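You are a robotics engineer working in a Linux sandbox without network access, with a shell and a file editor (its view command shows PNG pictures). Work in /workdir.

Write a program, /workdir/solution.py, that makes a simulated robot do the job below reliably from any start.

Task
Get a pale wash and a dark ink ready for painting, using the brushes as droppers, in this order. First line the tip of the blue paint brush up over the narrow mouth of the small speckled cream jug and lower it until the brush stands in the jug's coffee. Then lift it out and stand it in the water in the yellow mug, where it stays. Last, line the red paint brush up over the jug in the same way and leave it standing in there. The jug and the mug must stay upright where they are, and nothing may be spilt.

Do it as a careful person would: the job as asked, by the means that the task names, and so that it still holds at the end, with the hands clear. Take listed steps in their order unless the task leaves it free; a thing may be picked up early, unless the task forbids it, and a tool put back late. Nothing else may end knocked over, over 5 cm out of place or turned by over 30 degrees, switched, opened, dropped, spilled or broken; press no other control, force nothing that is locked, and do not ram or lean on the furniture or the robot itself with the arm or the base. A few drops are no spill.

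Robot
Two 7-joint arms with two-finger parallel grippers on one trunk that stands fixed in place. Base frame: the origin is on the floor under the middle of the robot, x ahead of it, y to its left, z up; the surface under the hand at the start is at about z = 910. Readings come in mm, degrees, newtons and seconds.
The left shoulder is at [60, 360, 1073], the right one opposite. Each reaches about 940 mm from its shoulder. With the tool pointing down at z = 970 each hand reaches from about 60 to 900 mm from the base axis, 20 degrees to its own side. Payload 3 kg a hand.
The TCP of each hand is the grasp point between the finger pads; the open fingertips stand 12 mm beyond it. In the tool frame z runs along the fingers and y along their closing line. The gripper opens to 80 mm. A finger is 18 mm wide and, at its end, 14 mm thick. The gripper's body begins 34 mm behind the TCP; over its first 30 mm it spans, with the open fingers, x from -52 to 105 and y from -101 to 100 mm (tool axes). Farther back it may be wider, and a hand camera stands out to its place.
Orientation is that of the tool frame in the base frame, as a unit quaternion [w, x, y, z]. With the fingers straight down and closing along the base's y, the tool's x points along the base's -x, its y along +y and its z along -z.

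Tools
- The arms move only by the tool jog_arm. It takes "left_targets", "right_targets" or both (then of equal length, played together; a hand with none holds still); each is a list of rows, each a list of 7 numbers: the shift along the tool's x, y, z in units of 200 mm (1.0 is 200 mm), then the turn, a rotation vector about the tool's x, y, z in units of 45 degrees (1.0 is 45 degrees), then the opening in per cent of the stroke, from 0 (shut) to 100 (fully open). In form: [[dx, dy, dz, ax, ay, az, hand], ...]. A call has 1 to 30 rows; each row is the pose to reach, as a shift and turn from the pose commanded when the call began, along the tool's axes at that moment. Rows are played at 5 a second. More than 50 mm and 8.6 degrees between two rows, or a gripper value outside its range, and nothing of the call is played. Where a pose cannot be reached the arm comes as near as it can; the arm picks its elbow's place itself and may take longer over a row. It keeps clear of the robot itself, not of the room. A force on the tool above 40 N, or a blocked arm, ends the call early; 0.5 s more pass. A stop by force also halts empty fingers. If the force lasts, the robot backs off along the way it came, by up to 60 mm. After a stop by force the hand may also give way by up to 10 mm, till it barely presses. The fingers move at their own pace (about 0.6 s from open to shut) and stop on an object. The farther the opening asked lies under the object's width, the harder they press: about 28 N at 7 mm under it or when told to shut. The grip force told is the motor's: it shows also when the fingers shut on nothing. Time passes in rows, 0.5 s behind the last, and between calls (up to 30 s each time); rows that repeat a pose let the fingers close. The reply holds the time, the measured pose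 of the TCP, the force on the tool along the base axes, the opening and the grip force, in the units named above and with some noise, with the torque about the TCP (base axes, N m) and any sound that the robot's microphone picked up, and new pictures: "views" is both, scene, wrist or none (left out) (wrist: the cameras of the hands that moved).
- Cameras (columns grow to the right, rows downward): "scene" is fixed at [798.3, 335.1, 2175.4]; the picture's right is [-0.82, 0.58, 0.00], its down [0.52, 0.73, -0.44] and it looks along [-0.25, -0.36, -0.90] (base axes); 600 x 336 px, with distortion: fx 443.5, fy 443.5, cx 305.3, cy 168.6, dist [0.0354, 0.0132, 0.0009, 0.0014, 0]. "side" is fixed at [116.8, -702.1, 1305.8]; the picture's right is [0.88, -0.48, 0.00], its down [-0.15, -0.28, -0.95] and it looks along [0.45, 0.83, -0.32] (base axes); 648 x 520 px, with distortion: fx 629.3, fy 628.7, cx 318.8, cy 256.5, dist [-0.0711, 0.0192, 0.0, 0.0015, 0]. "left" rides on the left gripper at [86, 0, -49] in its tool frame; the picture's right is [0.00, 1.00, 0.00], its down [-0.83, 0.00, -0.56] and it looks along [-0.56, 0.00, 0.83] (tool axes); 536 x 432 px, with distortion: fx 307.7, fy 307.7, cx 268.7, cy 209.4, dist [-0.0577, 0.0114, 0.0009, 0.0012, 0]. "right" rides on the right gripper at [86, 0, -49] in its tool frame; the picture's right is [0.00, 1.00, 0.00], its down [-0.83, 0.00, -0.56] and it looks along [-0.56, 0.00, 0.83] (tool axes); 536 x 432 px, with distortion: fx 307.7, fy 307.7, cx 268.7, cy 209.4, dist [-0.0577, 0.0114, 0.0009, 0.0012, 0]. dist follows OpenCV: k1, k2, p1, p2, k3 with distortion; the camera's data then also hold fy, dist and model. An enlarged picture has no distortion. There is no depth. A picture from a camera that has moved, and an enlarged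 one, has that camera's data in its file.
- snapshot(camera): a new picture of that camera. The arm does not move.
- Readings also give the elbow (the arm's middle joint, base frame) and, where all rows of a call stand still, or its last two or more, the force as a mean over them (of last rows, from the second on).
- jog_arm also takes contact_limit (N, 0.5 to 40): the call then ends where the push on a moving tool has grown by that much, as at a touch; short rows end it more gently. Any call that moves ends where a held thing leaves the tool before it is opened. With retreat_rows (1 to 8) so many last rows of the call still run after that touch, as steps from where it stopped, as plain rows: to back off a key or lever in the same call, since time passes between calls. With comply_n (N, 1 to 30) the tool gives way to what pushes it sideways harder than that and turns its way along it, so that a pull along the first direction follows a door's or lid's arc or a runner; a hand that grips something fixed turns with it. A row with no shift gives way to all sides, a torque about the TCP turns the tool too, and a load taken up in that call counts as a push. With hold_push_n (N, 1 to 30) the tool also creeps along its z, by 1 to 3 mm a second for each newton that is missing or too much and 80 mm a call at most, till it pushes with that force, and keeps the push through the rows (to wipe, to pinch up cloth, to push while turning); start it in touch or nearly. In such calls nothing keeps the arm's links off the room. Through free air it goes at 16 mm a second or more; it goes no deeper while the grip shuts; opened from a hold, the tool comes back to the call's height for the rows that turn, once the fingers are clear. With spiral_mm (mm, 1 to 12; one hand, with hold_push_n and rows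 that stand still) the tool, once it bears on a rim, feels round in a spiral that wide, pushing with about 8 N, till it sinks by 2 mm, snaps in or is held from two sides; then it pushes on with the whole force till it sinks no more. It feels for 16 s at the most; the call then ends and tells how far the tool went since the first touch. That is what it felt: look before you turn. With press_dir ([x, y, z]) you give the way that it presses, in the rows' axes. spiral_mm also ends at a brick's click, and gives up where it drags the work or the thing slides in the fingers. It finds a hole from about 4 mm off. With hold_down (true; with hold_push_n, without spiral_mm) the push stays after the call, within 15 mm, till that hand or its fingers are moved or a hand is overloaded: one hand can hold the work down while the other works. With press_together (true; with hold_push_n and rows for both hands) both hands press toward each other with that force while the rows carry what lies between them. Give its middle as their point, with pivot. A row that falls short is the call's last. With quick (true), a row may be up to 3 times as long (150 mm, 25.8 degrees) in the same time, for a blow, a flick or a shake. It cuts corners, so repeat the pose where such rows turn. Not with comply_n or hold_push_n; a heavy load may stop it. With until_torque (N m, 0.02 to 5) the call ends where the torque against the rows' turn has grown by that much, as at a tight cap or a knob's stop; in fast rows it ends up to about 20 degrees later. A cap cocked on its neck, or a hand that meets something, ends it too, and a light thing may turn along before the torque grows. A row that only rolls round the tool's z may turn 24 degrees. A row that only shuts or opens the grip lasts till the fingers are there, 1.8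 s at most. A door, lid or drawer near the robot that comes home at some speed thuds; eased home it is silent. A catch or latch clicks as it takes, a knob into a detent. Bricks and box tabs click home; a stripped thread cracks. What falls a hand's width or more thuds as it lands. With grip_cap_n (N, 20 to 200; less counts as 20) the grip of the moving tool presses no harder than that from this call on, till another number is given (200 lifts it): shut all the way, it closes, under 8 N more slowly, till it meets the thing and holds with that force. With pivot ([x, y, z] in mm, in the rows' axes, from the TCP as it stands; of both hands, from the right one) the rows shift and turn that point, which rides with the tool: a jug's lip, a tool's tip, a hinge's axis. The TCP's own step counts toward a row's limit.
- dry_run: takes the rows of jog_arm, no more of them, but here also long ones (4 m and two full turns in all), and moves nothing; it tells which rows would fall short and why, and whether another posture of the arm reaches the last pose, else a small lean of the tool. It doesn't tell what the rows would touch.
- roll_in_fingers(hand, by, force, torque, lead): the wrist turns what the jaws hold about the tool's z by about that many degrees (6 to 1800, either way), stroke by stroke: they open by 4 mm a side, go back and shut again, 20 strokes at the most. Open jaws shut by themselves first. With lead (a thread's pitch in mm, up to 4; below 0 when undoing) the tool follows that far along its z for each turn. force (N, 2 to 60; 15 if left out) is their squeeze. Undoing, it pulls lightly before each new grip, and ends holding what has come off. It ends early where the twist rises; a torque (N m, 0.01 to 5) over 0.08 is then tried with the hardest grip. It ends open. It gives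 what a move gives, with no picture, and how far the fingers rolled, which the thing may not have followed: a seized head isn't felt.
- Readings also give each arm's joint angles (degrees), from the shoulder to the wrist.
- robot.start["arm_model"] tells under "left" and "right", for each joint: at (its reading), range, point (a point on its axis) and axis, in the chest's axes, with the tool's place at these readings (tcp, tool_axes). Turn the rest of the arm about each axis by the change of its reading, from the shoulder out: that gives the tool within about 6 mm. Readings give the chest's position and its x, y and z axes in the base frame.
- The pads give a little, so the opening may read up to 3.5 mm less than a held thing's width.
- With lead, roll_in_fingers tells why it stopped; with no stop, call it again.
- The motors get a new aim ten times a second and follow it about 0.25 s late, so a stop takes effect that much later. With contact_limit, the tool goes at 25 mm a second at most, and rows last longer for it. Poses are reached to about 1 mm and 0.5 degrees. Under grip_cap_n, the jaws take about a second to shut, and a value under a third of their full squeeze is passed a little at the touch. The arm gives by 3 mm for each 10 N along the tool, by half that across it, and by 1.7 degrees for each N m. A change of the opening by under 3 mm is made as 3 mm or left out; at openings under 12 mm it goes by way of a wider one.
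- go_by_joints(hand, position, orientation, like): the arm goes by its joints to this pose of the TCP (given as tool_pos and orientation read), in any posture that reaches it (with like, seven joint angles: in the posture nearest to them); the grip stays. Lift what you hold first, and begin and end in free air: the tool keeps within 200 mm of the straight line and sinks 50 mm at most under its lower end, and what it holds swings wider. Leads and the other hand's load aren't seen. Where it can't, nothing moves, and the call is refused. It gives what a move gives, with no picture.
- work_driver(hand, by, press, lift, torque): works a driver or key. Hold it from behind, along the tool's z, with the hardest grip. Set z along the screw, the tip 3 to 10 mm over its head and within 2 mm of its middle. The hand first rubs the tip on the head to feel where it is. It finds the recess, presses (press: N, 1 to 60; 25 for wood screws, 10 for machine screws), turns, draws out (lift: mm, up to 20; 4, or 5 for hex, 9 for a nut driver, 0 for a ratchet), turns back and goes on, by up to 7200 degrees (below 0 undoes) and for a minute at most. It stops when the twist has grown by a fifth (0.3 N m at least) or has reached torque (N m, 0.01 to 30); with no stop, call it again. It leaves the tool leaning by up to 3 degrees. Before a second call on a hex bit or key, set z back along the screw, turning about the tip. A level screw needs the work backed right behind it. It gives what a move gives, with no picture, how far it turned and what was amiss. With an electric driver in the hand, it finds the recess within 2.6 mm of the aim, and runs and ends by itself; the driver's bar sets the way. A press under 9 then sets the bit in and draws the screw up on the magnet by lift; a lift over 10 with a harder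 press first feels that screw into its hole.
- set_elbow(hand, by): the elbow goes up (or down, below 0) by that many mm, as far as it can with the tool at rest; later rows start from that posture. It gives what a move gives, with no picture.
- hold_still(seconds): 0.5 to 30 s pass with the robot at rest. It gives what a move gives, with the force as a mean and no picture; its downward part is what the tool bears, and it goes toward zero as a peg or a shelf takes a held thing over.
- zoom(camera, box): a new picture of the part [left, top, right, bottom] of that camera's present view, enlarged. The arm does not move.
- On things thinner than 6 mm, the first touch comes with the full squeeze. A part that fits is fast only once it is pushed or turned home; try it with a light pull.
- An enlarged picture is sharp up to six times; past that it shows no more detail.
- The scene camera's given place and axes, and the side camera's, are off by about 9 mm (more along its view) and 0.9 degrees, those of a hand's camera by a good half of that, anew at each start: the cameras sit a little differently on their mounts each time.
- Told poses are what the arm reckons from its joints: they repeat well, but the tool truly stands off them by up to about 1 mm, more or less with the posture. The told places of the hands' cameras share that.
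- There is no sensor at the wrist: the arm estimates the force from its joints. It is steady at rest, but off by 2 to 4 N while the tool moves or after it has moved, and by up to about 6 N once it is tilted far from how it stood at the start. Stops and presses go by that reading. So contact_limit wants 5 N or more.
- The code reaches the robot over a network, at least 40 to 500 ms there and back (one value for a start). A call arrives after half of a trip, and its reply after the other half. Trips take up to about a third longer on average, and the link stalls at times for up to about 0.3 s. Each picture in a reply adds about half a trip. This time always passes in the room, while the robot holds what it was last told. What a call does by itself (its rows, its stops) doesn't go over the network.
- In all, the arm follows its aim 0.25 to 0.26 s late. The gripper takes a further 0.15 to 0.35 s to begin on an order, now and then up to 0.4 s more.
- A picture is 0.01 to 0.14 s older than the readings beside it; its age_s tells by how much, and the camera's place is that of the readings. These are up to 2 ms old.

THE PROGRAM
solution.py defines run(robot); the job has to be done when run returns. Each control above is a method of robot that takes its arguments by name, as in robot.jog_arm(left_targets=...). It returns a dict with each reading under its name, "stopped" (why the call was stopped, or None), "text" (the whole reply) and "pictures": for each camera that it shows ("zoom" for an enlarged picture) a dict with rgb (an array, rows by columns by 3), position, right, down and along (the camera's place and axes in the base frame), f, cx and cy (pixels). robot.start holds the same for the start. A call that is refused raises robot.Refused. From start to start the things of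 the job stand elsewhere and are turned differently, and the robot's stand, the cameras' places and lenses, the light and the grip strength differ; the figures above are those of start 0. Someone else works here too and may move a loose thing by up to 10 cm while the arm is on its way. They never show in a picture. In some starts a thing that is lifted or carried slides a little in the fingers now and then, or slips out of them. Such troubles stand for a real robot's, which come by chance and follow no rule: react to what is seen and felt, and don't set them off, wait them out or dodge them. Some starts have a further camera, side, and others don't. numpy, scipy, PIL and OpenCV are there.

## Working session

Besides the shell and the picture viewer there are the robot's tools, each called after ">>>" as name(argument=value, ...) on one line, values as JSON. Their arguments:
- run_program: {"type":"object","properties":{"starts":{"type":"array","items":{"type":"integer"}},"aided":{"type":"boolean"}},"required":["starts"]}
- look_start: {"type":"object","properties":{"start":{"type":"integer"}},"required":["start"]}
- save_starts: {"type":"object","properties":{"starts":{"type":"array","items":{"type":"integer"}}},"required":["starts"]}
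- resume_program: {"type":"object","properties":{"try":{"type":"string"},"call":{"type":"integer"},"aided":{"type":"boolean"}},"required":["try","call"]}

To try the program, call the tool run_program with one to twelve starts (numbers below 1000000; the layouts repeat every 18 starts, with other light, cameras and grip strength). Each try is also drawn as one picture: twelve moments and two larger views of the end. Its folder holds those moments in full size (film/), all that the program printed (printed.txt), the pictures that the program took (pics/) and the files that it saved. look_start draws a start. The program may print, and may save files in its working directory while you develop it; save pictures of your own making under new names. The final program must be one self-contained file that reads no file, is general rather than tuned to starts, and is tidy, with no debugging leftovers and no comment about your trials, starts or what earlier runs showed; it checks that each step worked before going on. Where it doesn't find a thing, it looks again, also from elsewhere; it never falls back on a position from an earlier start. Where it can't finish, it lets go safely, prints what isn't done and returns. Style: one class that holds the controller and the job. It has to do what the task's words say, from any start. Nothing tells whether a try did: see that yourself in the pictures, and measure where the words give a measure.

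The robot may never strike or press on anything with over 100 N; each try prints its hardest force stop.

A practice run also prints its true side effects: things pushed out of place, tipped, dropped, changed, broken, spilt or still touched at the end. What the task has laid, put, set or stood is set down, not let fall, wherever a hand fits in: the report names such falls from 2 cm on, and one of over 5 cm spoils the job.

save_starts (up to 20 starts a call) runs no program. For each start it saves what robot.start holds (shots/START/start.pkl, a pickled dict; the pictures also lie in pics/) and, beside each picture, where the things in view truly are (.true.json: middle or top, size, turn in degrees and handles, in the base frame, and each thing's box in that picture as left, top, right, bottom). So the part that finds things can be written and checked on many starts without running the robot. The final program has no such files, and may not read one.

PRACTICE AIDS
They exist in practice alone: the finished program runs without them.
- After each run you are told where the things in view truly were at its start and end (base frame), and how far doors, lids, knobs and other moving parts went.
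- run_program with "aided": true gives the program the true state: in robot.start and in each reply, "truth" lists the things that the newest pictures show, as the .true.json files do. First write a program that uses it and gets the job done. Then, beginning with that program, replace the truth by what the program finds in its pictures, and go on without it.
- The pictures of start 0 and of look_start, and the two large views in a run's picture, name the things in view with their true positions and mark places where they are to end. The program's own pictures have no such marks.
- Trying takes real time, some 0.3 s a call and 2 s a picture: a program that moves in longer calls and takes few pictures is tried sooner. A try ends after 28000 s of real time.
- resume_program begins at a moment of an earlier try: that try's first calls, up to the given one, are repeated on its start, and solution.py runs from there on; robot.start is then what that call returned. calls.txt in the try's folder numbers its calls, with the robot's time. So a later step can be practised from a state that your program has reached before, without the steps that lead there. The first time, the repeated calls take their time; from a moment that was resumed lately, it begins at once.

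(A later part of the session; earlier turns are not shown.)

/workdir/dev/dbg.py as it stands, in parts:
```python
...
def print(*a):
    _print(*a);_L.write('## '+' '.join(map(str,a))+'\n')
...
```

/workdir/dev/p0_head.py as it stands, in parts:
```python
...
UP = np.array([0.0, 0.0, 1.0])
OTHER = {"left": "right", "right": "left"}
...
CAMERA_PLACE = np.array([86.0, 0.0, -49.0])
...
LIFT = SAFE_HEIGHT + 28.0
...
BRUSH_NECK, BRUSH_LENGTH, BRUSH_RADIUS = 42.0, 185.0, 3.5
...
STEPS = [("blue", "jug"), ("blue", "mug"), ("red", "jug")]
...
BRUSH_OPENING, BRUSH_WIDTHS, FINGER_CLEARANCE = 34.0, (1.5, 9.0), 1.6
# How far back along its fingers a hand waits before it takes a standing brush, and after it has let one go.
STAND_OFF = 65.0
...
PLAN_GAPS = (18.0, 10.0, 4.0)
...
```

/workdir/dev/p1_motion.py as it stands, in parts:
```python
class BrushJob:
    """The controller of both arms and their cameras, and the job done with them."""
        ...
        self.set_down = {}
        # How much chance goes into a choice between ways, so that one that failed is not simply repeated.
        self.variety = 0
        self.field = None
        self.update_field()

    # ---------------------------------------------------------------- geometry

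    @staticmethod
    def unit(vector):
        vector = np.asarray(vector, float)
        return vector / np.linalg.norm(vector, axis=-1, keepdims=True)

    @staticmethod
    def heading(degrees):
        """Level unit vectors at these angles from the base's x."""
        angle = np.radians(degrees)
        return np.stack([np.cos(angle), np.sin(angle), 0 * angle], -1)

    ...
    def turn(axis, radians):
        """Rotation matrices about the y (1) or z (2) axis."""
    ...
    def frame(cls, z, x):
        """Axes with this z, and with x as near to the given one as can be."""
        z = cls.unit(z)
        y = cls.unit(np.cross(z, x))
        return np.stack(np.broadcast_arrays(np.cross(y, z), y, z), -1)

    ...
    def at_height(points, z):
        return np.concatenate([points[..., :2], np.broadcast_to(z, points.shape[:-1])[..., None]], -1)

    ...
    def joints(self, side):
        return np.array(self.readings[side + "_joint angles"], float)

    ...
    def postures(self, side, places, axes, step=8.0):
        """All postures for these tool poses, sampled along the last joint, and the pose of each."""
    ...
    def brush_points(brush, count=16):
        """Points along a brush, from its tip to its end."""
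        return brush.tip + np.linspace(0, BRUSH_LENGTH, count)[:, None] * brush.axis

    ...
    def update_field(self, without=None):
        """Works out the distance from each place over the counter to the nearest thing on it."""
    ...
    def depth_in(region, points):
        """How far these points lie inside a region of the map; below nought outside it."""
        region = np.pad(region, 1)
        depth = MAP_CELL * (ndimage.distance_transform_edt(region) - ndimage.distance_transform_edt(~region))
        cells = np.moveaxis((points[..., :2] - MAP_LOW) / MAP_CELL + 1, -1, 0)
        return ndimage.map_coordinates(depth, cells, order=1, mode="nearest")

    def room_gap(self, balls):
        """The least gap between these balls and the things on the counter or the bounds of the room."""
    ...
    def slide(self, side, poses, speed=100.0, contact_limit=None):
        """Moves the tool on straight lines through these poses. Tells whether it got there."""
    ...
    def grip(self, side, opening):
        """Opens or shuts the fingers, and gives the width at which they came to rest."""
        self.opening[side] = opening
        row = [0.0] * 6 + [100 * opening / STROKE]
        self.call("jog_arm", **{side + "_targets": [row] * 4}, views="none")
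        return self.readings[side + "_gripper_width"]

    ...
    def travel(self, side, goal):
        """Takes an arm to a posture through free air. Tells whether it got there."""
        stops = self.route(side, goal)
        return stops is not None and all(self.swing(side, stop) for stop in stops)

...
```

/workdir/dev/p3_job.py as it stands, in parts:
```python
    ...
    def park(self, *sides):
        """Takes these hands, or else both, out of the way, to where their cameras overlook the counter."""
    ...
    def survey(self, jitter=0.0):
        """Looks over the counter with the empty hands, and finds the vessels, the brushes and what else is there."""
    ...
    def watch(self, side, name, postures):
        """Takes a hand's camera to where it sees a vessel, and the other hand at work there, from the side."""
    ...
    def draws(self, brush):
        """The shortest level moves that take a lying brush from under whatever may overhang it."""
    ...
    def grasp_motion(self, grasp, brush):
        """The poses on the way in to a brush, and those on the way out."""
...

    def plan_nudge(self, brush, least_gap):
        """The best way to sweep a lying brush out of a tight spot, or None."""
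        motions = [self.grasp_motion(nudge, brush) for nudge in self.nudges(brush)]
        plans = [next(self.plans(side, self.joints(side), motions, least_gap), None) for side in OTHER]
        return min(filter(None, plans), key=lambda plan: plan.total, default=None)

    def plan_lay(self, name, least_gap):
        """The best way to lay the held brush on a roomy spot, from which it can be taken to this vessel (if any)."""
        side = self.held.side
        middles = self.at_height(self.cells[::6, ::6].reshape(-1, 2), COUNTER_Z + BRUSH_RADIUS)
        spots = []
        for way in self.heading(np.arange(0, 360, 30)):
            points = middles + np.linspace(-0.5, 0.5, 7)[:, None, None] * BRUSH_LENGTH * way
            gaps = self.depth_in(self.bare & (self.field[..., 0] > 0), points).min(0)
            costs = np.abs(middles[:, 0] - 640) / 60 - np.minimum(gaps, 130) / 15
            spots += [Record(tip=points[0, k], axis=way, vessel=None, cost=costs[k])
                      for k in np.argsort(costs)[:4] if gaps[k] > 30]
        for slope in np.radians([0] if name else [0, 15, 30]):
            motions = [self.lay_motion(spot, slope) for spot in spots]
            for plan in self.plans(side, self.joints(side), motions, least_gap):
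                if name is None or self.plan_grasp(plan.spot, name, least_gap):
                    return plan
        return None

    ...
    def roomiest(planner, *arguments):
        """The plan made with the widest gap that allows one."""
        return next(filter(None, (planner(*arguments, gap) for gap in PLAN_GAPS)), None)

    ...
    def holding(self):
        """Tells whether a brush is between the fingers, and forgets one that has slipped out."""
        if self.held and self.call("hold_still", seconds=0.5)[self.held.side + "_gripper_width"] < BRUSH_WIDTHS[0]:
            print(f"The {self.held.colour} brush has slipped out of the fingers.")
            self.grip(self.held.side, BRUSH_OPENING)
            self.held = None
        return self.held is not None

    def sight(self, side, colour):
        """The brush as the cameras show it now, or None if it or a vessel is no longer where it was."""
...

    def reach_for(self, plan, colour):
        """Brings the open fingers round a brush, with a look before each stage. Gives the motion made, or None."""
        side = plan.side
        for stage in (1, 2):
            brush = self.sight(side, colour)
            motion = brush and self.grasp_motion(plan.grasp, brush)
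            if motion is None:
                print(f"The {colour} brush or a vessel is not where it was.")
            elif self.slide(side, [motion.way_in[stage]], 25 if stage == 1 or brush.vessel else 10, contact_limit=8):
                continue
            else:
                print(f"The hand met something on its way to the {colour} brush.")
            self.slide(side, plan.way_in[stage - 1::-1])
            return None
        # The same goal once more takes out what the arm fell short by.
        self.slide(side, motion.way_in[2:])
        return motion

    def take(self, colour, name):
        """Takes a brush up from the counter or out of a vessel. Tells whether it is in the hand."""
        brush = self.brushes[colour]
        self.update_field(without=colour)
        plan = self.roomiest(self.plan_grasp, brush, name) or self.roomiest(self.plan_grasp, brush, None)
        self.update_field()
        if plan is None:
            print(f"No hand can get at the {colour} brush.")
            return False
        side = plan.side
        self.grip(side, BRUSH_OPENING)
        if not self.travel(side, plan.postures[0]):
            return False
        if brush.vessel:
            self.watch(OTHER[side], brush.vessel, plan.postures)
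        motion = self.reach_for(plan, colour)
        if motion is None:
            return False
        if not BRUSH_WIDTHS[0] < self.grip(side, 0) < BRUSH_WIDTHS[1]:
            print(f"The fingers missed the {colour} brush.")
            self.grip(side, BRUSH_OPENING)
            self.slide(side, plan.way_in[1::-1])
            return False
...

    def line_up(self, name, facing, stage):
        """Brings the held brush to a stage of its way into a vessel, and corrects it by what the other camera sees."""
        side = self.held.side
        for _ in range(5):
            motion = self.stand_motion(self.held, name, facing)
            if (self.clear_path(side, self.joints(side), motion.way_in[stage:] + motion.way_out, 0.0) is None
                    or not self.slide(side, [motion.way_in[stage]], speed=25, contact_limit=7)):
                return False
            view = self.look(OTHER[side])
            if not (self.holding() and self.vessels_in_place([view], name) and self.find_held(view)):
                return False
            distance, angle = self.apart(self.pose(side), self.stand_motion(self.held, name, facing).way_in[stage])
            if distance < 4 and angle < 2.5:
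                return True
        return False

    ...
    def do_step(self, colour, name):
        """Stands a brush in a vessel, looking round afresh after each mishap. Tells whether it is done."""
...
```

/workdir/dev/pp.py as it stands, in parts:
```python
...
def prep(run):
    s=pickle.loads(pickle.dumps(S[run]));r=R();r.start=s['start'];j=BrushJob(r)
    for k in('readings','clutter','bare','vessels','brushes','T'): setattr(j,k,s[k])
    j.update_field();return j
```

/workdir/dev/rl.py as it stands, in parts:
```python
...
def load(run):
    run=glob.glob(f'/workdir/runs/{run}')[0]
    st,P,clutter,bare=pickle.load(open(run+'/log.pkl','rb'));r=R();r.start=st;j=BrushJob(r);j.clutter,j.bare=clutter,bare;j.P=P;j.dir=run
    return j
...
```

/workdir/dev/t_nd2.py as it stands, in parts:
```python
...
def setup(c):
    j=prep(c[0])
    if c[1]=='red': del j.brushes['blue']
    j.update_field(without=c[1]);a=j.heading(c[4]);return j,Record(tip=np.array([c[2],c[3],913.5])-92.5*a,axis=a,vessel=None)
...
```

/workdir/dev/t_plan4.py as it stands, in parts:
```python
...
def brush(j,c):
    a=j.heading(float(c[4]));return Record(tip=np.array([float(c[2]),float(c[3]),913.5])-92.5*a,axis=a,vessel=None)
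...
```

```bash
cd /workdir/dev && cat t_nd.py t_nd2.py pp.py dbg.py build.sh; ls /tmp/prep*.pkl /tmp/n0.txt /tmp/n1.txt; sed -n '/def grasps/,/def stand_motion/p' bak2/p3_job.py
```

```text
# random moves of the brushes; which get no grasp, and do nudges free them
from pp import *
k=int(sys.argv[1]);rng=np.random.default_rng(k+int(sys.argv[2]));seen=set();T0=time.time()
def first(f,*a):
    for g in PLAN_GAPS:
        p=f(*a,g)
        if p: p.gap=g;return p
def desc(p):
    h=p.grasp.hold; return f"{p.side[0]} g{p.gap:.0f} th{np.sign(h.axis[0]):+.0f}/{np.degrees(np.arcsin(-h.axis[2])):.0f} s{h.reach} sk{p.grasp.skew} d{np.linalg.norm(p.grasp.draw[:2]):.0f}"
runs=sorted(S);n=0
while time.time()-T0<float(sys.argv[3]):
    run=runs[rng.integers(len(runs))];j=prep(run);c=rng.choice(['blue','red'])
    if c not in j.brushes or 'blue' not in j.brushes: continue
    b=j.brushes[c]
    if c=='red': del j.brushes['blue']
    j.update_field(without=c)
    for _ in range(6):
        d=rng.uniform(50,100)*j.heading(rng.uniform(0,360));m=Record(tip=b.tip+d,axis=b.axis,vessel=None);pts=j.brush_points(m,32)
        gap=-j.depth_in(j.field[...,0]<=0,pts).max()
        front=j.cells[j.bare][:,0].min()
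        if gap<-4 or pts[:,0].min()<front or pts[:,0].max()>990 or pts[:,1].min()<-380: continue
        n+=1;log=f"{run[4:]} {c} {(m.tip+92.5*m.axis)[:2]} {np.degrees(np.arctan2(m.axis[1],m.axis[0])):.0f} gap{gap:.0f} draws{len(j.draws(m))}:"
        for t in range(5):
            p=first(j.plan_grasp,m,None)
            if p: log+=' GRASP '+desc(p);break
            p=first(j.plan_nudge,m)
            if not p: log+=' STUCK';break
            log+=' nudge '+desc(p);s=p.grasp.hold.reach;piv=85-2850/(s-85);ang=np.sign(np.cross(m.axis,p.grasp.draw)[2])*np.arctan(56/(s-piv))
            ang=np.clip(ang,-.55,.55);ax=j.turn(2,ang)@m.axis;m=Record(tip=m.tip+piv*(m.axis-ax),axis=ax,vessel=None)
        print(log,flush=True)
from pp import *
cases=[]
for f in('/tmp/n0.txt','/tmp/n1.txt'):
    for l in open(f):
        if 'nudge' in l or 'STUCK' in l:
            m=re.match(r'(\w+) (\w+) \[\s*(\S+)\s+(\S+)\s*\] (\S+) gap',l);cases.append(([r for r in S if r.endswith(m[1])][0],m[2],float(m[3]),float(m[4]),float(m[5]),'STUCK' in l))
def setup(c):
    j=prep(c[0])
    if c[1]=='red': del j.brushes['blue']
    j.update_field(without=c[1]);a=j.heading(c[4]);return j,Record(tip=np.array([c[2],c[3],913.5])-92.5*a,axis=a,vessel=None)
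if __name__=='__main__':
    st=[c for c in cases if c[5]][::7];ims=[]
    for c in st:
        j,b=setup(c);ms=[j.grasp_motion(n,b) for n in j.nudges(b)];out=[]
        pl,ax=(np.reshape([m.way_in[-1][k] for m in ms],s) for k,s in enumerate([(-1,3),(-1,3,3)]))
        for side in OTHER:
            hands=j.room_gap(j.placed(HAND_BALLS+j.finger_balls(34),pl,ax))>=4;q,ix=j.postures(side,pl[hands],ax[hands]);ok=j.work_gap(side,q,34)>=4 if len(q) else np.zeros(0,bool)
            out.append((len(set(ix)),len(set(ix[ok]))))
        print(c[0][4:],c[1:5],'motions',len(ms),'hand ok',hands.sum(),'reach/arm ok',out)
        j.brushes[c[1]]=b;im=hmap(j,2);cv2.putText(im,c[0][4:],(5,215),0,.5,(255,255,255),1);ims.append(im)
    sheet(ims,6)
from rl import *
S={**pickle.load(open('/tmp/prep0.pkl','rb')),**pickle.load(open('/tmp/prep1.pkl','rb'))}
def prep(run):
    s=pickle.loads(pickle.dumps(S[run]));r=R();r.start=s['start'];j=BrushJob(r)
    for k in('readings','clutter','bare','vessels','brushes','T'): setattr(j,k,s[k])
    j.update_field();return j


import pickle,time
np.set_printoptions(precision=1,suppress=True,linewidth=200)
_L=open('dbg.txt','w',buffering=1);_print=print;_P=[]
def print(*a):
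    _print(*a);_L.write('## '+' '.join(map(str,a))+'\n')
def _fmt(x):
    if isinstance(x,Record):
        d={k:v for k,v in vars(x).items() if k in('tip','centre','side','vessel','total','facing','mapped')}
        if hasattr(x,'axis'): d['axis']=(100*np.asarray(x.axis))
        if hasattr(x,'grasp'): h=x.grasp.hold;d['skew']=getattr(x.grasp,'skew',0);d['slant']=np.linalg.norm(getattr(x.grasp,'slant',0));d['hold']=str((int(np.sign(h.axis[0])),round(np.degrees(np.arcsin(-h.axis[2]))),round(-h.tip@h.axis)))
        if hasattr(x,'postures'): d['q']=x.postures[0].round()
        return '{'+' '.join(f'{k}={_fmt(v)}' for k,v in d.items())+'}'
    if isinstance(x,dict): return ' '.join(f'{k}:{_fmt(v)}' for k,v in x.items())
    if isinstance(x,(float,np.floating)): return f'{x:.2f}'
    if isinstance(x,(list,tuple)): return f'[{len(x)}]'
    if isinstance(x,np.ndarray) and x.size>8: return '[..]'
    return '' if callable(x) else str(x)
def _wrap(name,extra=None):
    f=getattr(BrushJob,name)
    def g(self,*a,**k):
        r=f(self,*a,**k)
        _L.write(f"{self.readings['time_s']:.0f} {name}({' '.join(map(_fmt,a))}) -> {_fmt(r)} {extra(self,*a) if extra else ''}\n");return r
    setattr(BrushJob,name,g)
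def _tr(self):
    out=''
    for t in self.readings.get('truth') or []:
        if isinstance(t,dict) and t.get('name') in('paint brush','small coffee jug','mug'): out+=f" T{t['centre']}" if t['name']=='paint brush' and t['centre'][2]>1020 else ''
    return out
def _held(self,*a):
    h=self.held;p,R=self.pose(h.side);return f"{_fmt(h)} tip {p+R@h.tip} mid {p+R@(h.tip+92.5*h.axis)}"+_tr(self)
_wrap('survey',lambda s,*a:_fmt(s.vessels)+' '+_fmt(s.brushes)+' '+_fmt(s.mount_error))
_wrap('slide',lambda s,side,poses,*a:f"at {s.pose(side)[0]} err {poses[-1][0]-s.pose(side)[0]} F {s.readings[side+'_force']} {s.readings['stopped'] or ''}")
_wrap('find_held',_held)
_wrap('vessels_in_place',lambda s,*a:_fmt(s.vessels))
_wrap('watch',lambda s,side,*a:f"{s.pose(side)[0]}")
_wrap('travel',lambda s,*a:f"{s.readings['stopped'] or ''}")
for _n in('grip','still_lies','find_standing','take','stand','lay_down','line_up','lower'): _wrap(_n)
_rm=BrushJob.roomiest
def _roomiest(planner,*a):
    for g in PLAN_GAPS:
        p=planner(*a,g)
        if p: _L.write(f'plan gap {g} {_fmt(p)}\n');return p
    _L.write('plan none\n')
BrushJob.roomiest=staticmethod(_roomiest)
_call=BrushJob.call
def _c(self,control,**k):
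    try: r=_call(self,control,**k)
    except self.robot.Refused as e:
        _L.write(f'REFUSED {control} {e}\n');raise
    if control=='snapshot':
        _P.append((k['camera'],r['pictures'][k['camera']],{a:b for a,b in self.readings.items() if a not in('pictures',)},
                   pickle.loads(pickle.dumps((self.held,self.vessels,self.brushes,self.mount_error)))));_L.write(f"   pic {len(_P)-1} {k['camera']}\n")
    elif r.get('stopped'): _L.write(f"STOP {control} {r['stopped']}\n")
    if control!='snapshot':
        for line in r['text'].splitlines():
            if 'sound' in line.lower() or 'heard' in line.lower(): _L.write(f'SOUND {line}\n')
    return r
BrushJob.call=_c
def run(robot):
    j=BrushJob(robot)
    try: j.run()
    finally:
        pickle.dump(({k:v for k,v in robot.start.items() if k!='pictures'},_P,j.clutter,j.bare),open('log.pkl','wb'))
#!/bin/bash
cd /workdir/dev
cat p0_head.py p1_motion.py p2_vision.py p3_job.py $1 > ../solution.py && python -m py_compile ../solution.py && wc -l ../solution.py
/tmp/n0.txt
/tmp/n1.txt
/tmp/prep0.pkl
/tmp/prep1.pkl
    def grasps(self, side, brush, any_way):
        """The ways to take a brush: by its handle, or any way at all, also askew so that it turns as the pads close."""
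        if brush.vessel:
            facings = self.heading(np.arange(0, 360, 20)) @ self.frame(brush.axis, [1, 0, 0]).T
            # A brush that points at the hand's camera can't be measured by it.
            to_camera = self.unit(CAMERA_PLACE - STAND_OFF * UP)
            return [Record(hold=hold, facing=facing, cost=hold.cost + 5 * (hold.axis @ to_camera > 0.96))
                    for hold in self.holds(range(10, 51, 10), (130, 140, 150), False) for facing in facings]
        holds = (self.holds(range(-60, 61, 10), range(30, 151, 10), True) if any_way
                 else self.holds(range(-10, 41, 10), range(100, 151, 10), True))
        nearer = self.unit(self.at_height(self.shoulder[side] - brush.tip, 0))
        grasps = []
        for hold, skew in itertools.product(holds, (0, 18, -18, 35, -35) if any_way else (0,)):
            if skew and abs(hold.axis[2]) > 0.01:
                continue
            pinch = brush.tip + hold.reach * brush.axis
            swept = pinch + (self.brush_points(brush) - pinch) @ self.turn(2, np.radians(np.linspace(0, -skew, 4)))
            if not skew or self.room_gap(np.c_[swept.reshape(-1, 3), np.full(64, BRUSH_RADIUS)]) > 8:
                cost = hold.cost + abs(skew) / 10
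                grasps += [Record(hold=hold, skew=skew, slant=back * nearer, cost=cost + back / 60) for back in (0, 60)]
        return grasps

    def grasp_motion(self, grasp, brush):
        """The poses on the way in to a brush, and those that lift it."""
        if brush.vessel is None:
            axis = self.turn(2, np.radians(grasp.skew)) @ brush.axis
            place, axes = self.pose_for(grasp.hold, brush.tip + grasp.hold.reach * (brush.axis - axis), axis, -UP)
            way_in = [(place + shift, axes) for shift in ((SAFE_HEIGHT + 25) * UP + grasp.slant, 14 * UP, 0)]
            return Record(way_in=way_in, way_out=way_in[1::-1], grasp=grasp, cost=grasp.cost)
        place, axes = self.pose_for(grasp.hold, brush.tip, brush.axis, grasp.facing)
        way_in = [(place + shift, axes) for shift in (50 * UP - STAND_OFF * axes[:, 2], -STAND_OFF * axes[:, 2], 0)]
        facing = Rotation.align_vectors([UP], [brush.axis])[0].apply(grasp.facing)
        way_out = [self.pose_for(grasp.hold, self.vessels[brush.vessel].centre + height * UP, UP, facing)
                   for height in (32, SAFE_HEIGHT + 28)]
        return Record(way_in=way_in, way_out=way_out, grasp=grasp, cost=grasp.cost)

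    def stand_motion(self, hold, name, facing):
```

```bash
cd /workdir/dev && python - <<'E'
import re
s=open('p3_job.py').read()
old=s[s.index('    def grasps(self'):s.index('    def grasp_motion(')]
new='''    def may_skew(self, brush, hold, skew):
        """Tells whether pads that stand askew by this angle can turn a lying brush in line with them as they close."""
        pinch = brush.tip + hold.reach * brush.axis
        swept = pinch + (self.brush_points(brush) - pinch) @ self.turn(2, np.radians(np.linspace(0, -skew, 4)))
        return abs(hold.axis[2]) < 0.01 and self.brush_gap(swept) > 8

    def slants(self, side, brush):
        """How far aside a hand may be when it is high over a lying brush: not at all, or nearer to its shoulder."""
        return np.outer([0, 60], self.unit(self.at_height(self.shoulder[side] - brush.tip, 0)))

    def grasps(self, side, brush, any_way):
        """The ways for a hand to take a brush: by its handle, or any way at all."""
        if brush.vessel:
            facings = self.heading(np.arange(0, 360, 20)) @ self.frame(brush.axis, [1, 0, 0]).T
            # A brush that points at the hand's camera can't be measured by it.
            to_camera = self.unit(CAMERA_PLACE - STAND_OFF * UP)
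            return [Record(hold=hold, facing=facing, cost=hold.cost + 5 * (hold.axis @ to_camera > 0.96))
                    for hold in self.holds(range(10, 51, 10), (130, 140, 150), False) for facing in facings]
        holds = (self.holds(range(-60, 61, 10), range(30, 151, 10), True) if any_way
                 else self.holds(range(-10, 41, 10), range(100, 151, 10), True))
        pinches = [(hold, skew) for hold in holds for skew in (SKEWS if any_way else [0])
                   if not skew or self.may_skew(brush, hold, skew)]
        grasps = []
        for draw, slant in itertools.product(self.draws(brush), self.slants(side, brush)):
            rising = self.brush_points(brush) + draw + np.linspace(14 * UP, LIFT * UP + slant, 12)[:, None]
            if not slant.any() or self.brush_gap(rising) > 6:
                cost = np.linalg.norm([draw, slant], axis=1).sum() / 60
                grasps += [Record(hold=hold, skew=skew, draw=draw + 3 * UP, slant=slant,
                                  cost=cost + hold.cost + abs(skew) / 10) for hold, skew in pinches]
        return grasps

    def nudges(self, side, brush):
        """The ways to set the open fingers astride one end of a lying brush and sweep that end aside."""
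        nudges = []
        for reach, sweep in itertools.product((15, 35, 55, 130, 150, 170), np.outer([70, -70, 45, -45], np.cross(UP, brush.axis))):
            swept = brush.tip + np.linspace(reach, BRUSH_LENGTH / 2, 6)[:, None] * brush.axis + sweep
            room = self.depth_in(self.bare & (self.field[..., 0] > 0), swept).min()
            if room > 12:
                nudges += [Record(hold=hold, skew=skew, draw=sweep, slant=slant, cost=(abs(skew) - room) / 20)
                           for hold in self.holds(range(-60, 61, 15), [reach], True) for skew in SKEWS
                           for slant in self.slants(side, brush)]
        return nudges

'''
s=s.replace(old,new)
old=s[s.index('    def plan_nudge('):s.index('    def plan_lay(')]
new='''    def plan_nudge(self, brush, least_gap):
        """The best way to sweep a lying brush out of a tight spot, or None."""
        plans = []
        for side in OTHER:
            motions = [self.grasp_motion(nudge, brush) for nudge in self.nudges(side, brush)]
            plans += itertools.islice(self.plans(side, self.joints(side), motions, least_gap), 1)
        return min(plans, key=lambda plan: plan.total, default=None)

'''
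s=s.replace(old,new)
open('p3_job.py','w').write(s)
s=open('p1_motion.py').read()
s=s.replace('''    @staticmethod
    def counter_gap(balls):''','''    def brush_gap(self, points):
        """The least gap between a brush that passes through these points and the things on the counter."""
        return self.room_gap(np.insert(points.reshape(-1, 3), 3, BRUSH_RADIUS, axis=1))

    @staticmethod
    def counter_gap(balls):''')
open('p1_motion.py','w').write(s)
s=open('p0_head.py').read()
s=s.replace('''# How far back along its fingers''','''# The angles by which the pads may stand askew to a brush that lies in a tight spot.
SKEWS = (0, 18, -18, 35, -35)
# How far back along its fingers''')
open('p0_head.py','w').write(s)
E
./build.sh; cat rl.py | head -30
cat > t_nd3.py <<'E'
from t_nd2 import *
k=int(sys.argv[1])
def first(f,*a):
    for g in PLAN_GAPS:
        p=f(*a,g)
        if p: p.gap=g;return p
def desc(p):
    h=p.grasp.hold; return f"{p.side[0]} g{p.gap:.0f} th{np.sign(h.axis[0]):+.0f}/{np.degrees(np.arcsin(-h.axis[2])):.0f} s{h.reach} sk{p.grasp.skew} d{np.linalg.norm(p.grasp.draw[:2]):.0f}"
def setup2(c):
    j,m=setup(c);o=prep(c[0]).brushes[c[1]]
    g=np.linalg.norm(j.cells[...,None,:]-j.brush_points(o,32)[:,:2],axis=-1).min(-1)
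    j.bare=j.bare|((g<24)&(j.clutter==0));return j,m
if __name__=='__main__':
  for i,c in list(enumerate(cases))[k::2]:
    j,m=setup2(c);t0=time.time();log=f"{i} {c[0][4:]} {c[1:5]}:"
    for t in range(5):
        p=first(j.plan_grasp,m,None)
        if p: log+=' GRASP '+desc(p);break
        p=first(j.plan_nudge,m)
        if not p: log+=' STUCK';break
        log+=' nudge '+desc(p);s=p.grasp.hold.reach;piv=85-2850/(s-85);d=np.linalg.norm(p.grasp.draw)-14
        ang=np.sign(np.cross(m.axis,p.grasp.draw)[2])*np.arctan(d/(s-piv))
        ang=np.clip(ang,-.55,.55);ax=j.turn(2,ang)@m.axis;m=Record(tip=m.tip+piv*(m.axis-ax),axis=ax,vessel=None)
    print(log,f't{time.time()-t0:.0f}',flush=True)
E
(OMP_NUM_THREADS=1 timeout 550 python t_nd3.py 0 > /tmp/m0.txt 2>&1 &  OMP_NUM_THREADS=1 timeout 550 python t_nd3.py 1 > /tmp/m1.txt 2>&1; wait); cat /tmp/m[01].txt | wc -l; cat /tmp/m[01].txt | grep -c ': GRASP';  cat /tmp/m[01].txt | grep -c 'nudge.*GRASP'; cat /tmp/m[01].txt | grep -c STUCK; cat /tmp/m[01].txt | grep -v GRASP | cut -c1-200 | head -50
```

```text
1265 ../solution.py
import sys,time,pickle,json,glob,re;sys.path[:0]=['/workdir','/workdir/dev']
import numpy as np,cv2
np.set_printoptions(precision=1,suppress=True,linewidth=170)
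exec(''.join(open(f'/workdir/dev/{p}.py').read() for p in('p0_head','p1_motion','p2_vision','p3_job')))
class R:
    class Refused(Exception): pass
def load(run):
    run=glob.glob(f'/workdir/runs/{run}')[0]
    st,P,clutter,bare=pickle.load(open(run+'/log.pkl','rb'));r=R();r.start=st;j=BrushJob(r);j.clutter,j.bare=clutter,bare;j.P=P;j.dir=run
    return j
def at(j,i):
    side,pic,rd,state=j.P[i];j.readings=dict(rd);j.held,j.vessels,j.brushes,j.mount_error=pickle.loads(pickle.dumps(state));return j.view(side,pic)
def draw(j,i,lines=()):
    v=at(j,i);im=cv2.resize(j.P[i][1]['rgb'][...,::-1],None,fx=1,fy=1).copy()
    def pl(pts,c):
        for p in j.project(v,pts)[0]:
            if np.abs(p).max()<3000: cv2.circle(im,tuple(np.round(p).astype(int).tolist()),1,c,-1)
    for n,ve in j.vessels.items():
        h,r=VESSELS[n].profile[-1];pl(ve.centre+h*UP+r*j.heading(np.arange(0,360,20)),(0,255,0))
    for b in list(j.brushes.values())+list(lines): pl(j.brush_points(b,count=10),(255,0,255))
    cv2.putText(im,str(i),(5,20),0,.7,(0,255,255),2);return im
def sheet(ims,n=3,out='/tmp/a.png',sc=1):
    ims=list(ims)
    while len(ims)%n: ims.append(0*ims[0])
    cv2.imwrite(out,cv2.resize(np.vstack([np.hstack(ims[i:i+n]) for i in range(0,len(ims),n)]),None,fx=sc,fy=sc,interpolation=cv2.INTER_AREA))
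def hmap(j,sc=4):
    im=cv2.applyColorMap(np.clip(j.clutter,0,255).astype(np.uint8),cv2.COLORMAP_JET);im[j.clutter==0]=(60,60,60);im[j.bare&(j.clutter==0)]=(140,140,140)
    im=cv2.resize(im,None,fx=sc,fy=sc,interpolation=cv2.INTER_NEAREST)
    for b in j.brushes.values():
        for p in j.brush_points(b,count=30): cv2.circle(im,tuple(((p[:2]-MAP_LOW)/MAP_CELL*sc+sc/2)[::-1].astype(int).tolist()),1,(255,0,255),-1)
167
26
124
17
12 start49 ('red', 881.0, -227.9, -97.0): STUCK t3
24 start38 ('blue', 748.8, 47.3, 94.0): STUCK t3
34 start49 ('red', 882.8, -215.5, -97.0): STUCK t3
48 start49 ('red', 873.0, -269.8, -97.0): STUCK t3
100 start40 ('blue', 671.2, 101.6, 146.0): STUCK t2
17 start30 ('red', 915.2, -141.3, 97.0): STUCK t3
25 start38 ('blue', 834.2, 33.9, 94.0): STUCK t6
29 start49 ('red', 879.9, -148.3, -97.0): STUCK t3
31 start41 ('blue', 860.4, -123.7, -61.0): STUCK t4
33 start49 ('red', 868.2, -271.6, -97.0): STUCK t2
61 start40 ('blue', 655.9, 107.1, 147.0): STUCK t2
81 start41 ('blue', 888.0, -169.6, -61.0): STUCK t4
95 start20 ('blue', 895.8, -40.0, 94.0): STUCK t4
103 start38 ('blue', 753.8, 36.6, 94.0): STUCK t3
113 start40 ('blue', 694.3, 91.3, 147.0): STUCK t3
131 start49 ('red', 863.7, -284.7, -97.0): STUCK t2
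149 start20 ('blue', 842.0, 28.3, 94.0): STUCK t6
```

```bash
cd /workdir/dev && python - <<'E'
s=open('p3_job.py').read()
old=s[s.index('    def reach_for('):s.index('    def line_up(')]
new='''    def reach_for(self, plan, colour):
        """Brings the open fingers round a brush, with a look before each stage. Gives the motion made, or None."""
        side, vessel = plan.side, self.brushes[colour].vessel
        self.grip(side, BRUSH_OPENING)
        if not self.travel(side, plan.postures[0]):
            return None
        if vessel:
            self.watch(OTHER[side], vessel, plan.postures)
        for stage in (1, 2):
            brush = self.sight(side, colour)
            motion = brush and self.grasp_motion(plan.grasp, brush)
            if motion is None:
                print(f"The {colour} brush or a vessel is not where it was.")
            elif self.slide(side, [motion.way_in[stage]], 25 if stage == 1 or vessel else 10, contact_limit=8):
                continue
            else:
                print(f"The hand met something on its way to the {colour} brush.")
            self.slide(side, plan.way_in[stage - 1::-1])
            return None
        # The same goal once more takes out what the arm fell short by.
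        self.slide(side, motion.way_in[2:])
        return motion

    def nudge(self, plan, colour):
        """Sweeps a lying brush out of a tight spot with the open fingers."""
        if self.reach_for(plan, colour):
            print(f"Nudging the {colour} brush out of a tight spot.")
            swept = self.slide(plan.side, plan.way_out[:1], speed=25, contact_limit=8)
            self.slide(plan.side, plan.way_out[1:] if swept else plan.way_in[::-1], speed=60)

    def take(self, colour, name):
        """Takes a brush up from the counter or out of a vessel. Tells whether it is in the hand."""
        brush = self.brushes[colour]
        self.update_field(without=colour)
        plan = self.roomiest(self.plan_grasp, brush, name) or self.roomiest(self.plan_grasp, brush, None)
        nudge = not (plan or brush.vessel) and self.roomiest(self.plan_nudge, brush)
        self.update_field()
        if nudge:
            self.nudge(nudge, colour)
        elif plan is None:
            print(f"No hand can get at the {colour} brush.")
        motion = plan and self.reach_for(plan, colour)
        if motion is None:
            return False
        side = plan.side
        if not BRUSH_WIDTHS[0] < self.grip(side, 0) < BRUSH_WIDTHS[1]:
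            print(f"The fingers missed the {colour} brush.")
            self.grip(side, BRUSH_OPENING)
            self.slide(side, plan.way_in[1::-1])
            return False
        self.held = Record(side=side, colour=colour, tip=plan.grasp.hold.tip, axis=plan.grasp.hold.axis)
        self.set_down.pop(colour, None)
        del self.brushes[colour]
        self.update_field()
        if not self.slide(side, motion.way_out, speed=60):
            self.slide(side, motion.way_out[-1:], speed=60)
        return self.holding()

'''
s=s.replace(old,new)
s=s.replace('''        nudges = []
        for reach, sweep in itertools.product((15, 35, 55, 130, 150, 170), np.outer([70, -70, 45, -45], np.cross(UP, brush.axis))):
''','''        nudges = []
        sweeps = np.outer([70, -70, 45, -45], np.cross(UP, brush.axis))
        for reach, sweep in itertools.product((15, 35, 55, 130, 150, 170), sweeps):
''')
open('p3_job.py','w').write(s)
s=open('dbg.py').read()
s=s.replace("d['slant']=","d['draw']=getattr(x.grasp,'draw',0);d['slant']=").replace("'line_up','lower'","'line_up','lower','nudge'")
open('dbg.py','w').write(s)
E
./build.sh dbg.py; awk 'length>120{print FILENAME": "FNR}' p?_*.py; cat lg.sh
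```

```text
1340 ../solution.py
#!/bin/bash
# lg.sh run [pattern]
grep -v '   pic\|^[0-9]* travel.*True' /workdir/runs/$1/dbg.txt | grep -E "${2:-.}" | cut -c1-${3:-210}
```

>>> run_program(starts=[1000,8007])

```text
start 1000: the program ran to its end; ended at 287 s after 141 calls; force stops 0; side effects: none; picture: runs/018_start1000/film.png
truly, at the start (base frame, mm): paint brush middle [771.0, 99.0, 913.0], turned 102.0 degrees; small coffee jug middle [634.0, -17.0, 950.0], turned 80.0 degrees; mug middle [587.0, 142.0, 957.0], turned -51.0 degrees; paint brush middle [533.0, -130.0, 913.0], turned 106.0 degrees; kettle lid middle [936.0, 144.0, 1125.0], turned to -0.0 degrees (shut 0.0, open 82.0); kettle switch middle [862.0, 62.0, 948.0], turned to 0.0 degrees (shut 0.0, open 14.0)
truly, at the end (base frame, mm): paint brush middle [579.0, 134.0, 992.0], turned -89.0 degrees; small coffee jug middle [635.0, -17.0, 950.0], turned 80.0 degrees; mug middle [587.0, 142.0, 957.0], turned -51.0 degrees; paint brush middle [627.0, -9.0, 998.0], turned 102.0 degrees; kettle lid middle [936.0, 144.0, 1125.0], turned to -0.0 degrees (shut 0.0, open 82.0)
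truly, parts that move: kettle lid turns from 0 (shut) to 82 (open) degrees: -0 at the start, -0 to -0 on the way, -0 at the end; kettle switch turns from 0 (shut) to 14 (open) degrees: 0 at the start, 0 to 0 on the way, 0 at the end; top sink unit drawer slides from 0 (shut) to 475 (open) mm: 0 at the start, 0 to 0 on the way, 0 at the end; desk fan vanes turns from 0 (shut) to 180 (open) degrees: 0 at the start, 0 to 0 on the way, 0 at the end; second sink unit drawer slides from 0 (shut) to 475 (open) mm: 0 at the start, 0 to 0 on the way, 0 at the end
The blue brush stands in the jug.
The blue brush stands in the mug.
The red brush stands in the jug.

start 8007: the program ran to its end; ended at 275 s after 138 calls; force stops 0; side effects: none; picture: runs/018_start8007/film.png
truly, at the start (base frame, mm): paint brush middle [829.0, -77.0, 913.0], turned 157.0 degrees; small coffee jug middle [578.0, -11.0, 950.0], turned 20.0 degrees; mug middle [716.0, 129.0, 957.0], turned 48.0 degrees; paint brush middle [615.0, -155.0, 913.0], turned -116.0 degrees; kettle lid middle [936.0, 144.0, 1125.0], turned to -0.0 degrees (shut 0.0, open 82.0); kettle switch middle [862.0, 62.0, 948.0], turned to 0.0 degrees (shut 0.0, open 14.0); kettle middle [945.0, 117.0, 1024.0], turned -70.0 degrees; kettle base middle [934.0, 147.0, 921.0], turned -70.0 degrees
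truly, at the end (base frame, mm): paint brush middle [702.0, 138.0, 992.0], turned 106.0 degrees; small coffee jug middle [578.0, -11.0, 950.0], turned 20.0 degrees; mug middle [716.0, 129.0, 957.0], turned 48.0 degrees; paint brush middle [558.0, 6.0, 998.0], turned 101.0 degrees; kettle lid middle [936.0, 144.0, 1125.0], turned to -0.0 degrees (shut 0.0, open 82.0)
truly, parts that move: kettle lid turns from 0 (shut) to 82 (open) degrees: -0 at the start, -0 to -0 on the way, -0 at the end; kettle switch turns from 0 (shut) to 14 (open) degrees: 0 at the start, 0 to 0 on the way, 0 at the end; top sink unit drawer slides from 0 (shut) to 475 (open) mm: 0 at the start, 0 to 0 on the way, 0 at the end; second sink unit drawer slides from 0 (shut) to 475 (open) mm: 0 at the start, 0 to 0 on the way, 0 at the end; tap spout turns from 0 (shut) to 60 (open) degrees: 0 at the start, 0 to 0 on the way, 0 at the end; desk fan vanes turns from 0 (shut) to 180 (open) degrees: 0 at the start, 0 to 0 on the way, 0 at the end
The blue brush stands in the jug.
The blue brush stands in the mug.
The red brush stands in the jug.
```

```bash
cd /workdir/dev; for r in 018_start1000 018_start8007; do echo == $r; ./lg.sh $r 'survey|plan|##|nudge|take\(' 330; done; echo == old; ./lg.sh 017_start1000 'survey|plan|##' 330 | head -8
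```

```text
== 018_start1000
38 survey() -> None jug:{centre=[632. -32. 910.] mapped=True} mug:{centre=[576. 156. 910.] mapped=True} blue:{tip=[792.    9.7 913.5] vessel=None axis=[-22.9  97.3   0. ]} red:{tip=[ 559.6 -221.8  913.5] vessel=None axis=[-28.6  95.8   0. ]} left:[-2.1  3.3 -3.4  0.2  0.2 -0.1] right:[ 0.7 -4.9 -0.7  0.5  0.1 -0.6]
plan gap 10.0 {side=left total=5.87 skew=0 draw=[0. 0. 3.] slant=60.00 hold=(-1, 30, 150) q=[ 29.  18. -22. 103.  42.  56.  89.]}
69 take(blue jug) -> True 
## The blue brush stands in the jug.
plan gap 18.0 {side=left total=2.13 skew=0 draw=0 slant=0.00 hold=(1, 10, 140) q=[22. 18.  3. 94. 52. 66. 80.]}
143 take(blue mug) -> True 
## The blue brush stands in the mug.
plan gap 10.0 {side=right total=2.26 skew=0 draw=[0. 0. 3.] slant=0.00 hold=(-1, 10, 100) q=[ 38.  -1.  -9. 123. -11.  61. -72.]}
211 take(red jug) -> True 
## The red brush stands in the jug.
287 survey() -> None jug:{centre=[632. -32. 910.] mapped=True} mug:{centre=[575. 156. 910.] mapped=True} blue:{tip=[575.2 191.  916. ] vessel=mug axis=[  2.1 -59.2  80.6]} red:{tip=[635.9 -55.5 915. ] vessel=jug axis=[-9.9 47.1 87.6]} left:[-3.   2.5 -3.4  0.1  0.2 -0.1] right:[ 1.  -5.4 -1.1  0.5  0.1 -0.7]
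== 018_start8007
36 survey() -> None jug:{centre=[564. -16. 910.] mapped=True} mug:{centre=[704. 116. 910.] mapped=True} blue:{tip=[ 915.6 -111.6  913.5] vessel=None axis=[-92.5  37.9   0. ]} red:{tip=[656.  -72.4 913.5] vessel=None axis=[-44.5 -89.5   0. ]} left:[-5.7 -5.   6.7  0.  -0.4  0. ] right:[ 2.4 -3.6  8.9  0.1  0.2 -0.2]
plan gap 18.0 {side=right total=2.51 skew=0 draw=[0. 0. 3.] slant=0.00 hold=(1, 20, 120) q=[ 21.  42.   5.  63. -20.  62.  54.]}
66 take(blue jug) -> True 
## The blue brush stands in the jug.
plan gap 18.0 {side=right total=1.69 skew=0 draw=0 slant=0.00 hold=(1, 20, 140) q=[ 4. 20. 21. 88. 31. 93. 56.]}
129 take(blue mug) -> True 
## The blue brush stands in the mug.
plan gap 18.0 {side=right total=2.05 skew=0 draw=[0. 0. 3.] slant=0.00 hold=(1, 20, 110) q=[  5.   1.  11. 125.  21.  43. -62.]}
194 take(red jug) -> True 
## The red brush stands in the jug.
274 survey() -> None jug:{centre=[564. -16. 910.] mapped=True} mug:{centre=[704. 117. 910.] mapped=True} blue:{tip=[716.7  82.8 916. ] vessel=mug axis=[-16.1  57.4  80.3]} red:{tip=[566.4 -39.2 915. ] vessel=jug axis=[-8.7 46.5 88.1]} left:[-5.5 -4.5  6.4  0.1 -0.4 -0.1] right:[ 1.8 -3.4  8.6  0.2  0.3 -0.3]
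== old
39 survey() -> None jug:{centre=[632. -32. 910.] mapped=True} mug:{centre=[576. 156. 910.] mapped=True} blue:{tip=[792.    9.1 913.5] vessel=None axis=[-22.8  97.4   0. ]} red:{tip=[ 559.4 -221.8  913.5] vessel=None axis=[-28.6  95.8   0. ]} left:[-1.9  3.3 -3.5  0.2  0.1 -0.1] right:[ 0.6 -5.1 -1.1  0.5  0.1 -0.6]
plan gap 10.0 {side=left total=5.87 skew=0 slant=60.00 hold=(-1, 30, 150) q=[ 29.  18. -22. 103.  43.  56.  89.]}
## The blue brush or a vessel is not where it was.
92 survey() -> None jug:{centre=[633. -32. 910.] mapped=True} mug:{centre=[576. 156. 910.] mapped=True} blue:{tip=[848.6  33.7 913.5] vessel=None axis=[-32.7  94.5   0. ]} red:{tip=[ 559.6 -221.1  913.5] vessel=None axis=[-28.3  95.9   0. ]} left:[ 0.6  2.5 -1.8  0.2 -0.   0.1] right:[ 0.7 -4.8 -0.5  0.5  0.  -0.4]
plan none
plan none
## No hand can get at the blue brush.
126 survey() -> None jug:{centre=[632. -32. 910.] mapped=True} mug:{centre=[575. 156. 910.] mapped=True} blue:{tip=[848.2  33.9 913.5] vessel=None axis=[-33.   94.4   0. ]} red:{tip=[ 559.4 -221.6  913.5] vessel=None axis=[-28.6  95.8   0. ]} left:[-2.   2.5 -3.   0.2  0.1 -0.1] right:[ 0.7 -5.  -1.   0.5  0.1 -0.6]
```

```bash
cd /workdir/runs && sed -n 1,45p 017_start1000/calls.txt | cut -c1-90 | tail -28; echo; ../dev/lg.sh 017_start8007 'survey|plan|##|take\(' 330; awk '{print $1,$2,$3,$4,$5}' 017_start8007/calls.txt | sed -n 88,135p | tr '\n' ';' | cut -c1-2500; ls -d *resum* 2>/dev/null
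```

```text
18 38.8 s go_by_joints
19 46.7 s jog_arm
20 51.6 s go_by_joints
21 52.0 s snapshot
22 52.6 s snapshot
23 58.9 s jog_arm
24 59.2 s snapshot
25 59.8 s snapshot
26 62.5 s jog_arm
27 67.5 s go_by_joints
28 67.8 s snapshot
29 68.3 s snapshot
30 70.5 s go_by_joints
31 70.9 s snapshot
32 73.2 s go_by_joints
33 73.5 s snapshot
34 76.6 s go_by_joints
35 76.9 s snapshot
36 79.7 s go_by_joints
37 82.0 s go_by_joints
38 82.4 s snapshot
39 85.0 s go_by_joints
40 85.4 s snapshot
41 88.5 s go_by_joints
42 88.8 s snapshot
43 91.8 s go_by_joints
44 97.4 s snapshot
45 98.0 s snapshot

36 survey() -> None jug:{centre=[564. -16. 910.] mapped=True} mug:{centre=[704. 117. 910.] mapped=True} blue:{tip=[ 915.6 -111.3  913.5] vessel=None axis=[-92.6  37.8   0. ]} red:{tip=[656.  -72.9 913.5] vessel=None axis=[-44.4 -89.6   0. ]} left:[-5.5 -4.8  5.7  0.1 -0.4 -0.1] right:[ 1.9 -3.3  8.1  0.2  0.3 -0.2]
plan gap 18.0 {side=right total=2.51 skew=0 slant=0.00 hold=(1, 20, 120) q=[ 21.  42.   5.  63. -20.  62.  54.]}
66 take(blue jug) -> True 
## The blue brush stands in the jug.
plan gap 18.0 {side=right total=1.67 skew=0 slant=0.00 hold=(1, 20, 140) q=[ 9. 20. 15. 87. 33. 95. 56.]}
130 take(blue mug) -> True 
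## The blue brush stands in the mug.
plan gap 18.0 {side=right total=2.06 skew=0 slant=0.00 hold=(1, 20, 110) q=[  4.   1.  12. 125.  22.  43. -62.]}
## The red brush or a vessel is not where it was.
189 take(red jug) -> False 
221 survey() -> None jug:{centre=[564. -16. 910.] mapped=True} mug:{centre=[704. 116. 910.] mapped=True} blue:{tip=[704.7  79.8 916. ] vessel=mug axis=[-3.8 59.8 80.1]} red:{tip=[613.3   7.6 913.5] vessel=None axis=[-40.2 -91.6   0. ]} left:[-5.1 -4.3  7.   0.1 -0.5  0. ] right:[ 2.3 -3.3  9.7  0.2  0.2 -0.2]
plan gap 18.0 {side=right total=3.13 skew=0 slant=0.00 hold=(-1, 40, 120) q=[  7.  -4.  17. 134.  59.  31.  91.]}
252 take(red jug) -> True 
## The red brush stands in the jug.
328 survey() -> None jug:{centre=[563. -15. 910.] mapped=True} mug:{centre=[704. 117. 910.] mapped=True} blue:{tip=[704.9  80.7 916. ] vessel=mug axis=[-4.2 59.6 80.2]} red:{tip=[539.2  -9.1 915. ] vessel=jug axis=[ 46.1 -14.   87.6]} left:[-4.4 -4.6  6.3  0.1 -0.5 -0. ] right:[ 1.9 -4.1  8.3  0.1  0.3 -0.2]
88 166.3 s snapshot ;89 169.2 s go_by_joints ;90 174.0 s go_by_joints ;91 176.5 s jog_arm ;92 179.0 s go_by_joints ;93 179.4 s snapshot ;94 179.9 s snapshot ;95 185.7 s jog_arm ;96 186.0 s snapshot ;97 186.6 s snapshot ;98 189.1 s jog_arm ;99 191.3 s go_by_joints ;100 191.7 s snapshot ;101 192.2 s snapshot ;102 194.8 s go_by_joints ;103 195.2 s snapshot ;104 201.4 s go_by_joints ;105 201.7 s snapshot ;106 205.1 s go_by_joints ;107 205.5 s snapshot ;108 208.4 s go_by_joints ;109 210.8 s go_by_joints ;110 211.1 s snapshot ;111 213.4 s go_by_joints ;112 213.8 s snapshot ;113 217.7 s go_by_joints ;114 218.1 s snapshot ;115 220.9 s go_by_joints ;116 227.5 s jog_arm ;117 230.5 s go_by_joints ;118 233.6 s go_by_joints ;119 233.9 s snapshot ;120 234.5 s snapshot ;121 240.2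 s jog_arm ;122 240.6 s snapshot ;123 241.2 s snapshot ;124 243.8 s jog_arm ;125 244.9 s jog_arm ;126 247.2 s jog_arm ;127 250.6 s jog_arm ;128 252.0 s hold_still ;129 253.4 s go_by_joints ;130 256.9 s go_by_joints ;131 258.1 s go_by_joints ;132 260.7 s go_by_joints ;133 261.8 s jog_arm ;134 262.1 s snapshot ;135 263.7 s hold_still ;
```

```bash
cd /workdir/dev && python - <<'E'
import pickle
st=pickle.load(open('/workdir/runs/017_start1000/log.pkl','rb'))[0]
print(list(st))
open('dbg_res.py','w').write(open('dbg.py').read()+f'''
_AM={st['arm_model']!r}
_run=run
def run(robot):
    global STEPS
    print('start keys',[k for k in robot.start if 'model' in k or 'chest' in k], robot.start.get('time_s'))
    robot.start.setdefault('arm_model',_AM)
    j=BrushJob(robot)
    j.home={{'left':np.array({st['left_joint angles']!r}),'right':np.array({st['right_joint angles']!r})}}
    j.opening={{s:robot.start[s+'_gripper_width'] for s in OTHER}}
    j.opening={{s:min(v,80) for s,v in j.opening.items()}}
    try:
        if robot.start['time_s']>150:
            j.set_down['blue']='mug';j.survey();print('red',j.do_step('red','jug'));j.park()
        else: j.run()
    finally:
        pickle.dump(({{k:v for k,v in robot.start.items() if k!='pictures'}},_P,j.clutter,j.bare),open('log.pkl','wb'))
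''')
E
./build.sh dbg_res.py
```

```text
['stopped', 'text', 'time_s', 'left_tool_pos', 'left_orientation', 'left_force', 'left_wrist_torque', 'left_gripper_width', 'left_gripper_force', 'left_joint angles', 'left_elbow', 'right_tool_pos', 'right_orientation', 'right_force', 'right_wrist_torque', 'right_gripper_width', 'right_gripper_force', 'right_joint angles', 'right_elbow', 'chest position', 'chest axes', 'arm_model']
1357 ../solution.py
```

>>> resume_program(try="017_start1000", call=27)

```text
start 1000: the program ran to its end; ended at 412 s after 175 calls; force stops 0; side effects: none; picture: runs/019_start1000/film.png
truly, at the start (base frame, mm): paint brush middle [771.0, 99.0, 913.0], turned 102.0 degrees; small coffee jug middle [634.0, -17.0, 950.0], turned 80.0 degrees; mug middle [587.0, 142.0, 957.0], turned -51.0 degrees; paint brush middle [533.0, -130.0, 913.0], turned 106.0 degrees; kettle lid middle [936.0, 144.0, 1125.0], turned to -0.0 degrees (shut 0.0, open 82.0); kettle switch middle [862.0, 62.0, 948.0], turned to 0.0 degrees (shut 0.0, open 14.0)
truly, at the end (base frame, mm): paint brush middle [577.0, 134.0, 992.0], turned -93.0 degrees; small coffee jug middle [635.0, -17.0, 950.0], turned 79.0 degrees; mug middle [587.0, 142.0, 957.0], turned -51.0 degrees; paint brush middle [627.0, -9.0, 998.0], turned 99.0 degrees; kettle lid middle [936.0, 144.0, 1125.0], turned to -0.0 degrees (shut 0.0, open 82.0)
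truly, parts that move: kettle lid turns from 0 (shut) to 82 (open) degrees: -0 at the start, -0 to -0 on the way, -0 at the end; kettle switch turns from 0 (shut) to 14 (open) degrees: 0 at the start, 0 to 0 on the way, 0 at the end; top sink unit drawer slides from 0 (shut) to 475 (open) mm: 0 at the start, 0 to 0 on the way, 0 at the end; desk fan vanes turns from 0 (shut) to 180 (open) degrees: 0 at the start, 0 to 0 on the way, 0 at the end; second sink unit drawer slides from 0 (shut) to 475 (open) mm: 0 at the start, 0 to 0 on the way, 0 at the end
start keys ['chest position', 'chest axes', 'arm_model'] 67.5
Nudging the blue brush out of a tight spot.
The blue brush stands in the jug.
The blue brush stands in the mug.
The red brush stands in the jug.
```

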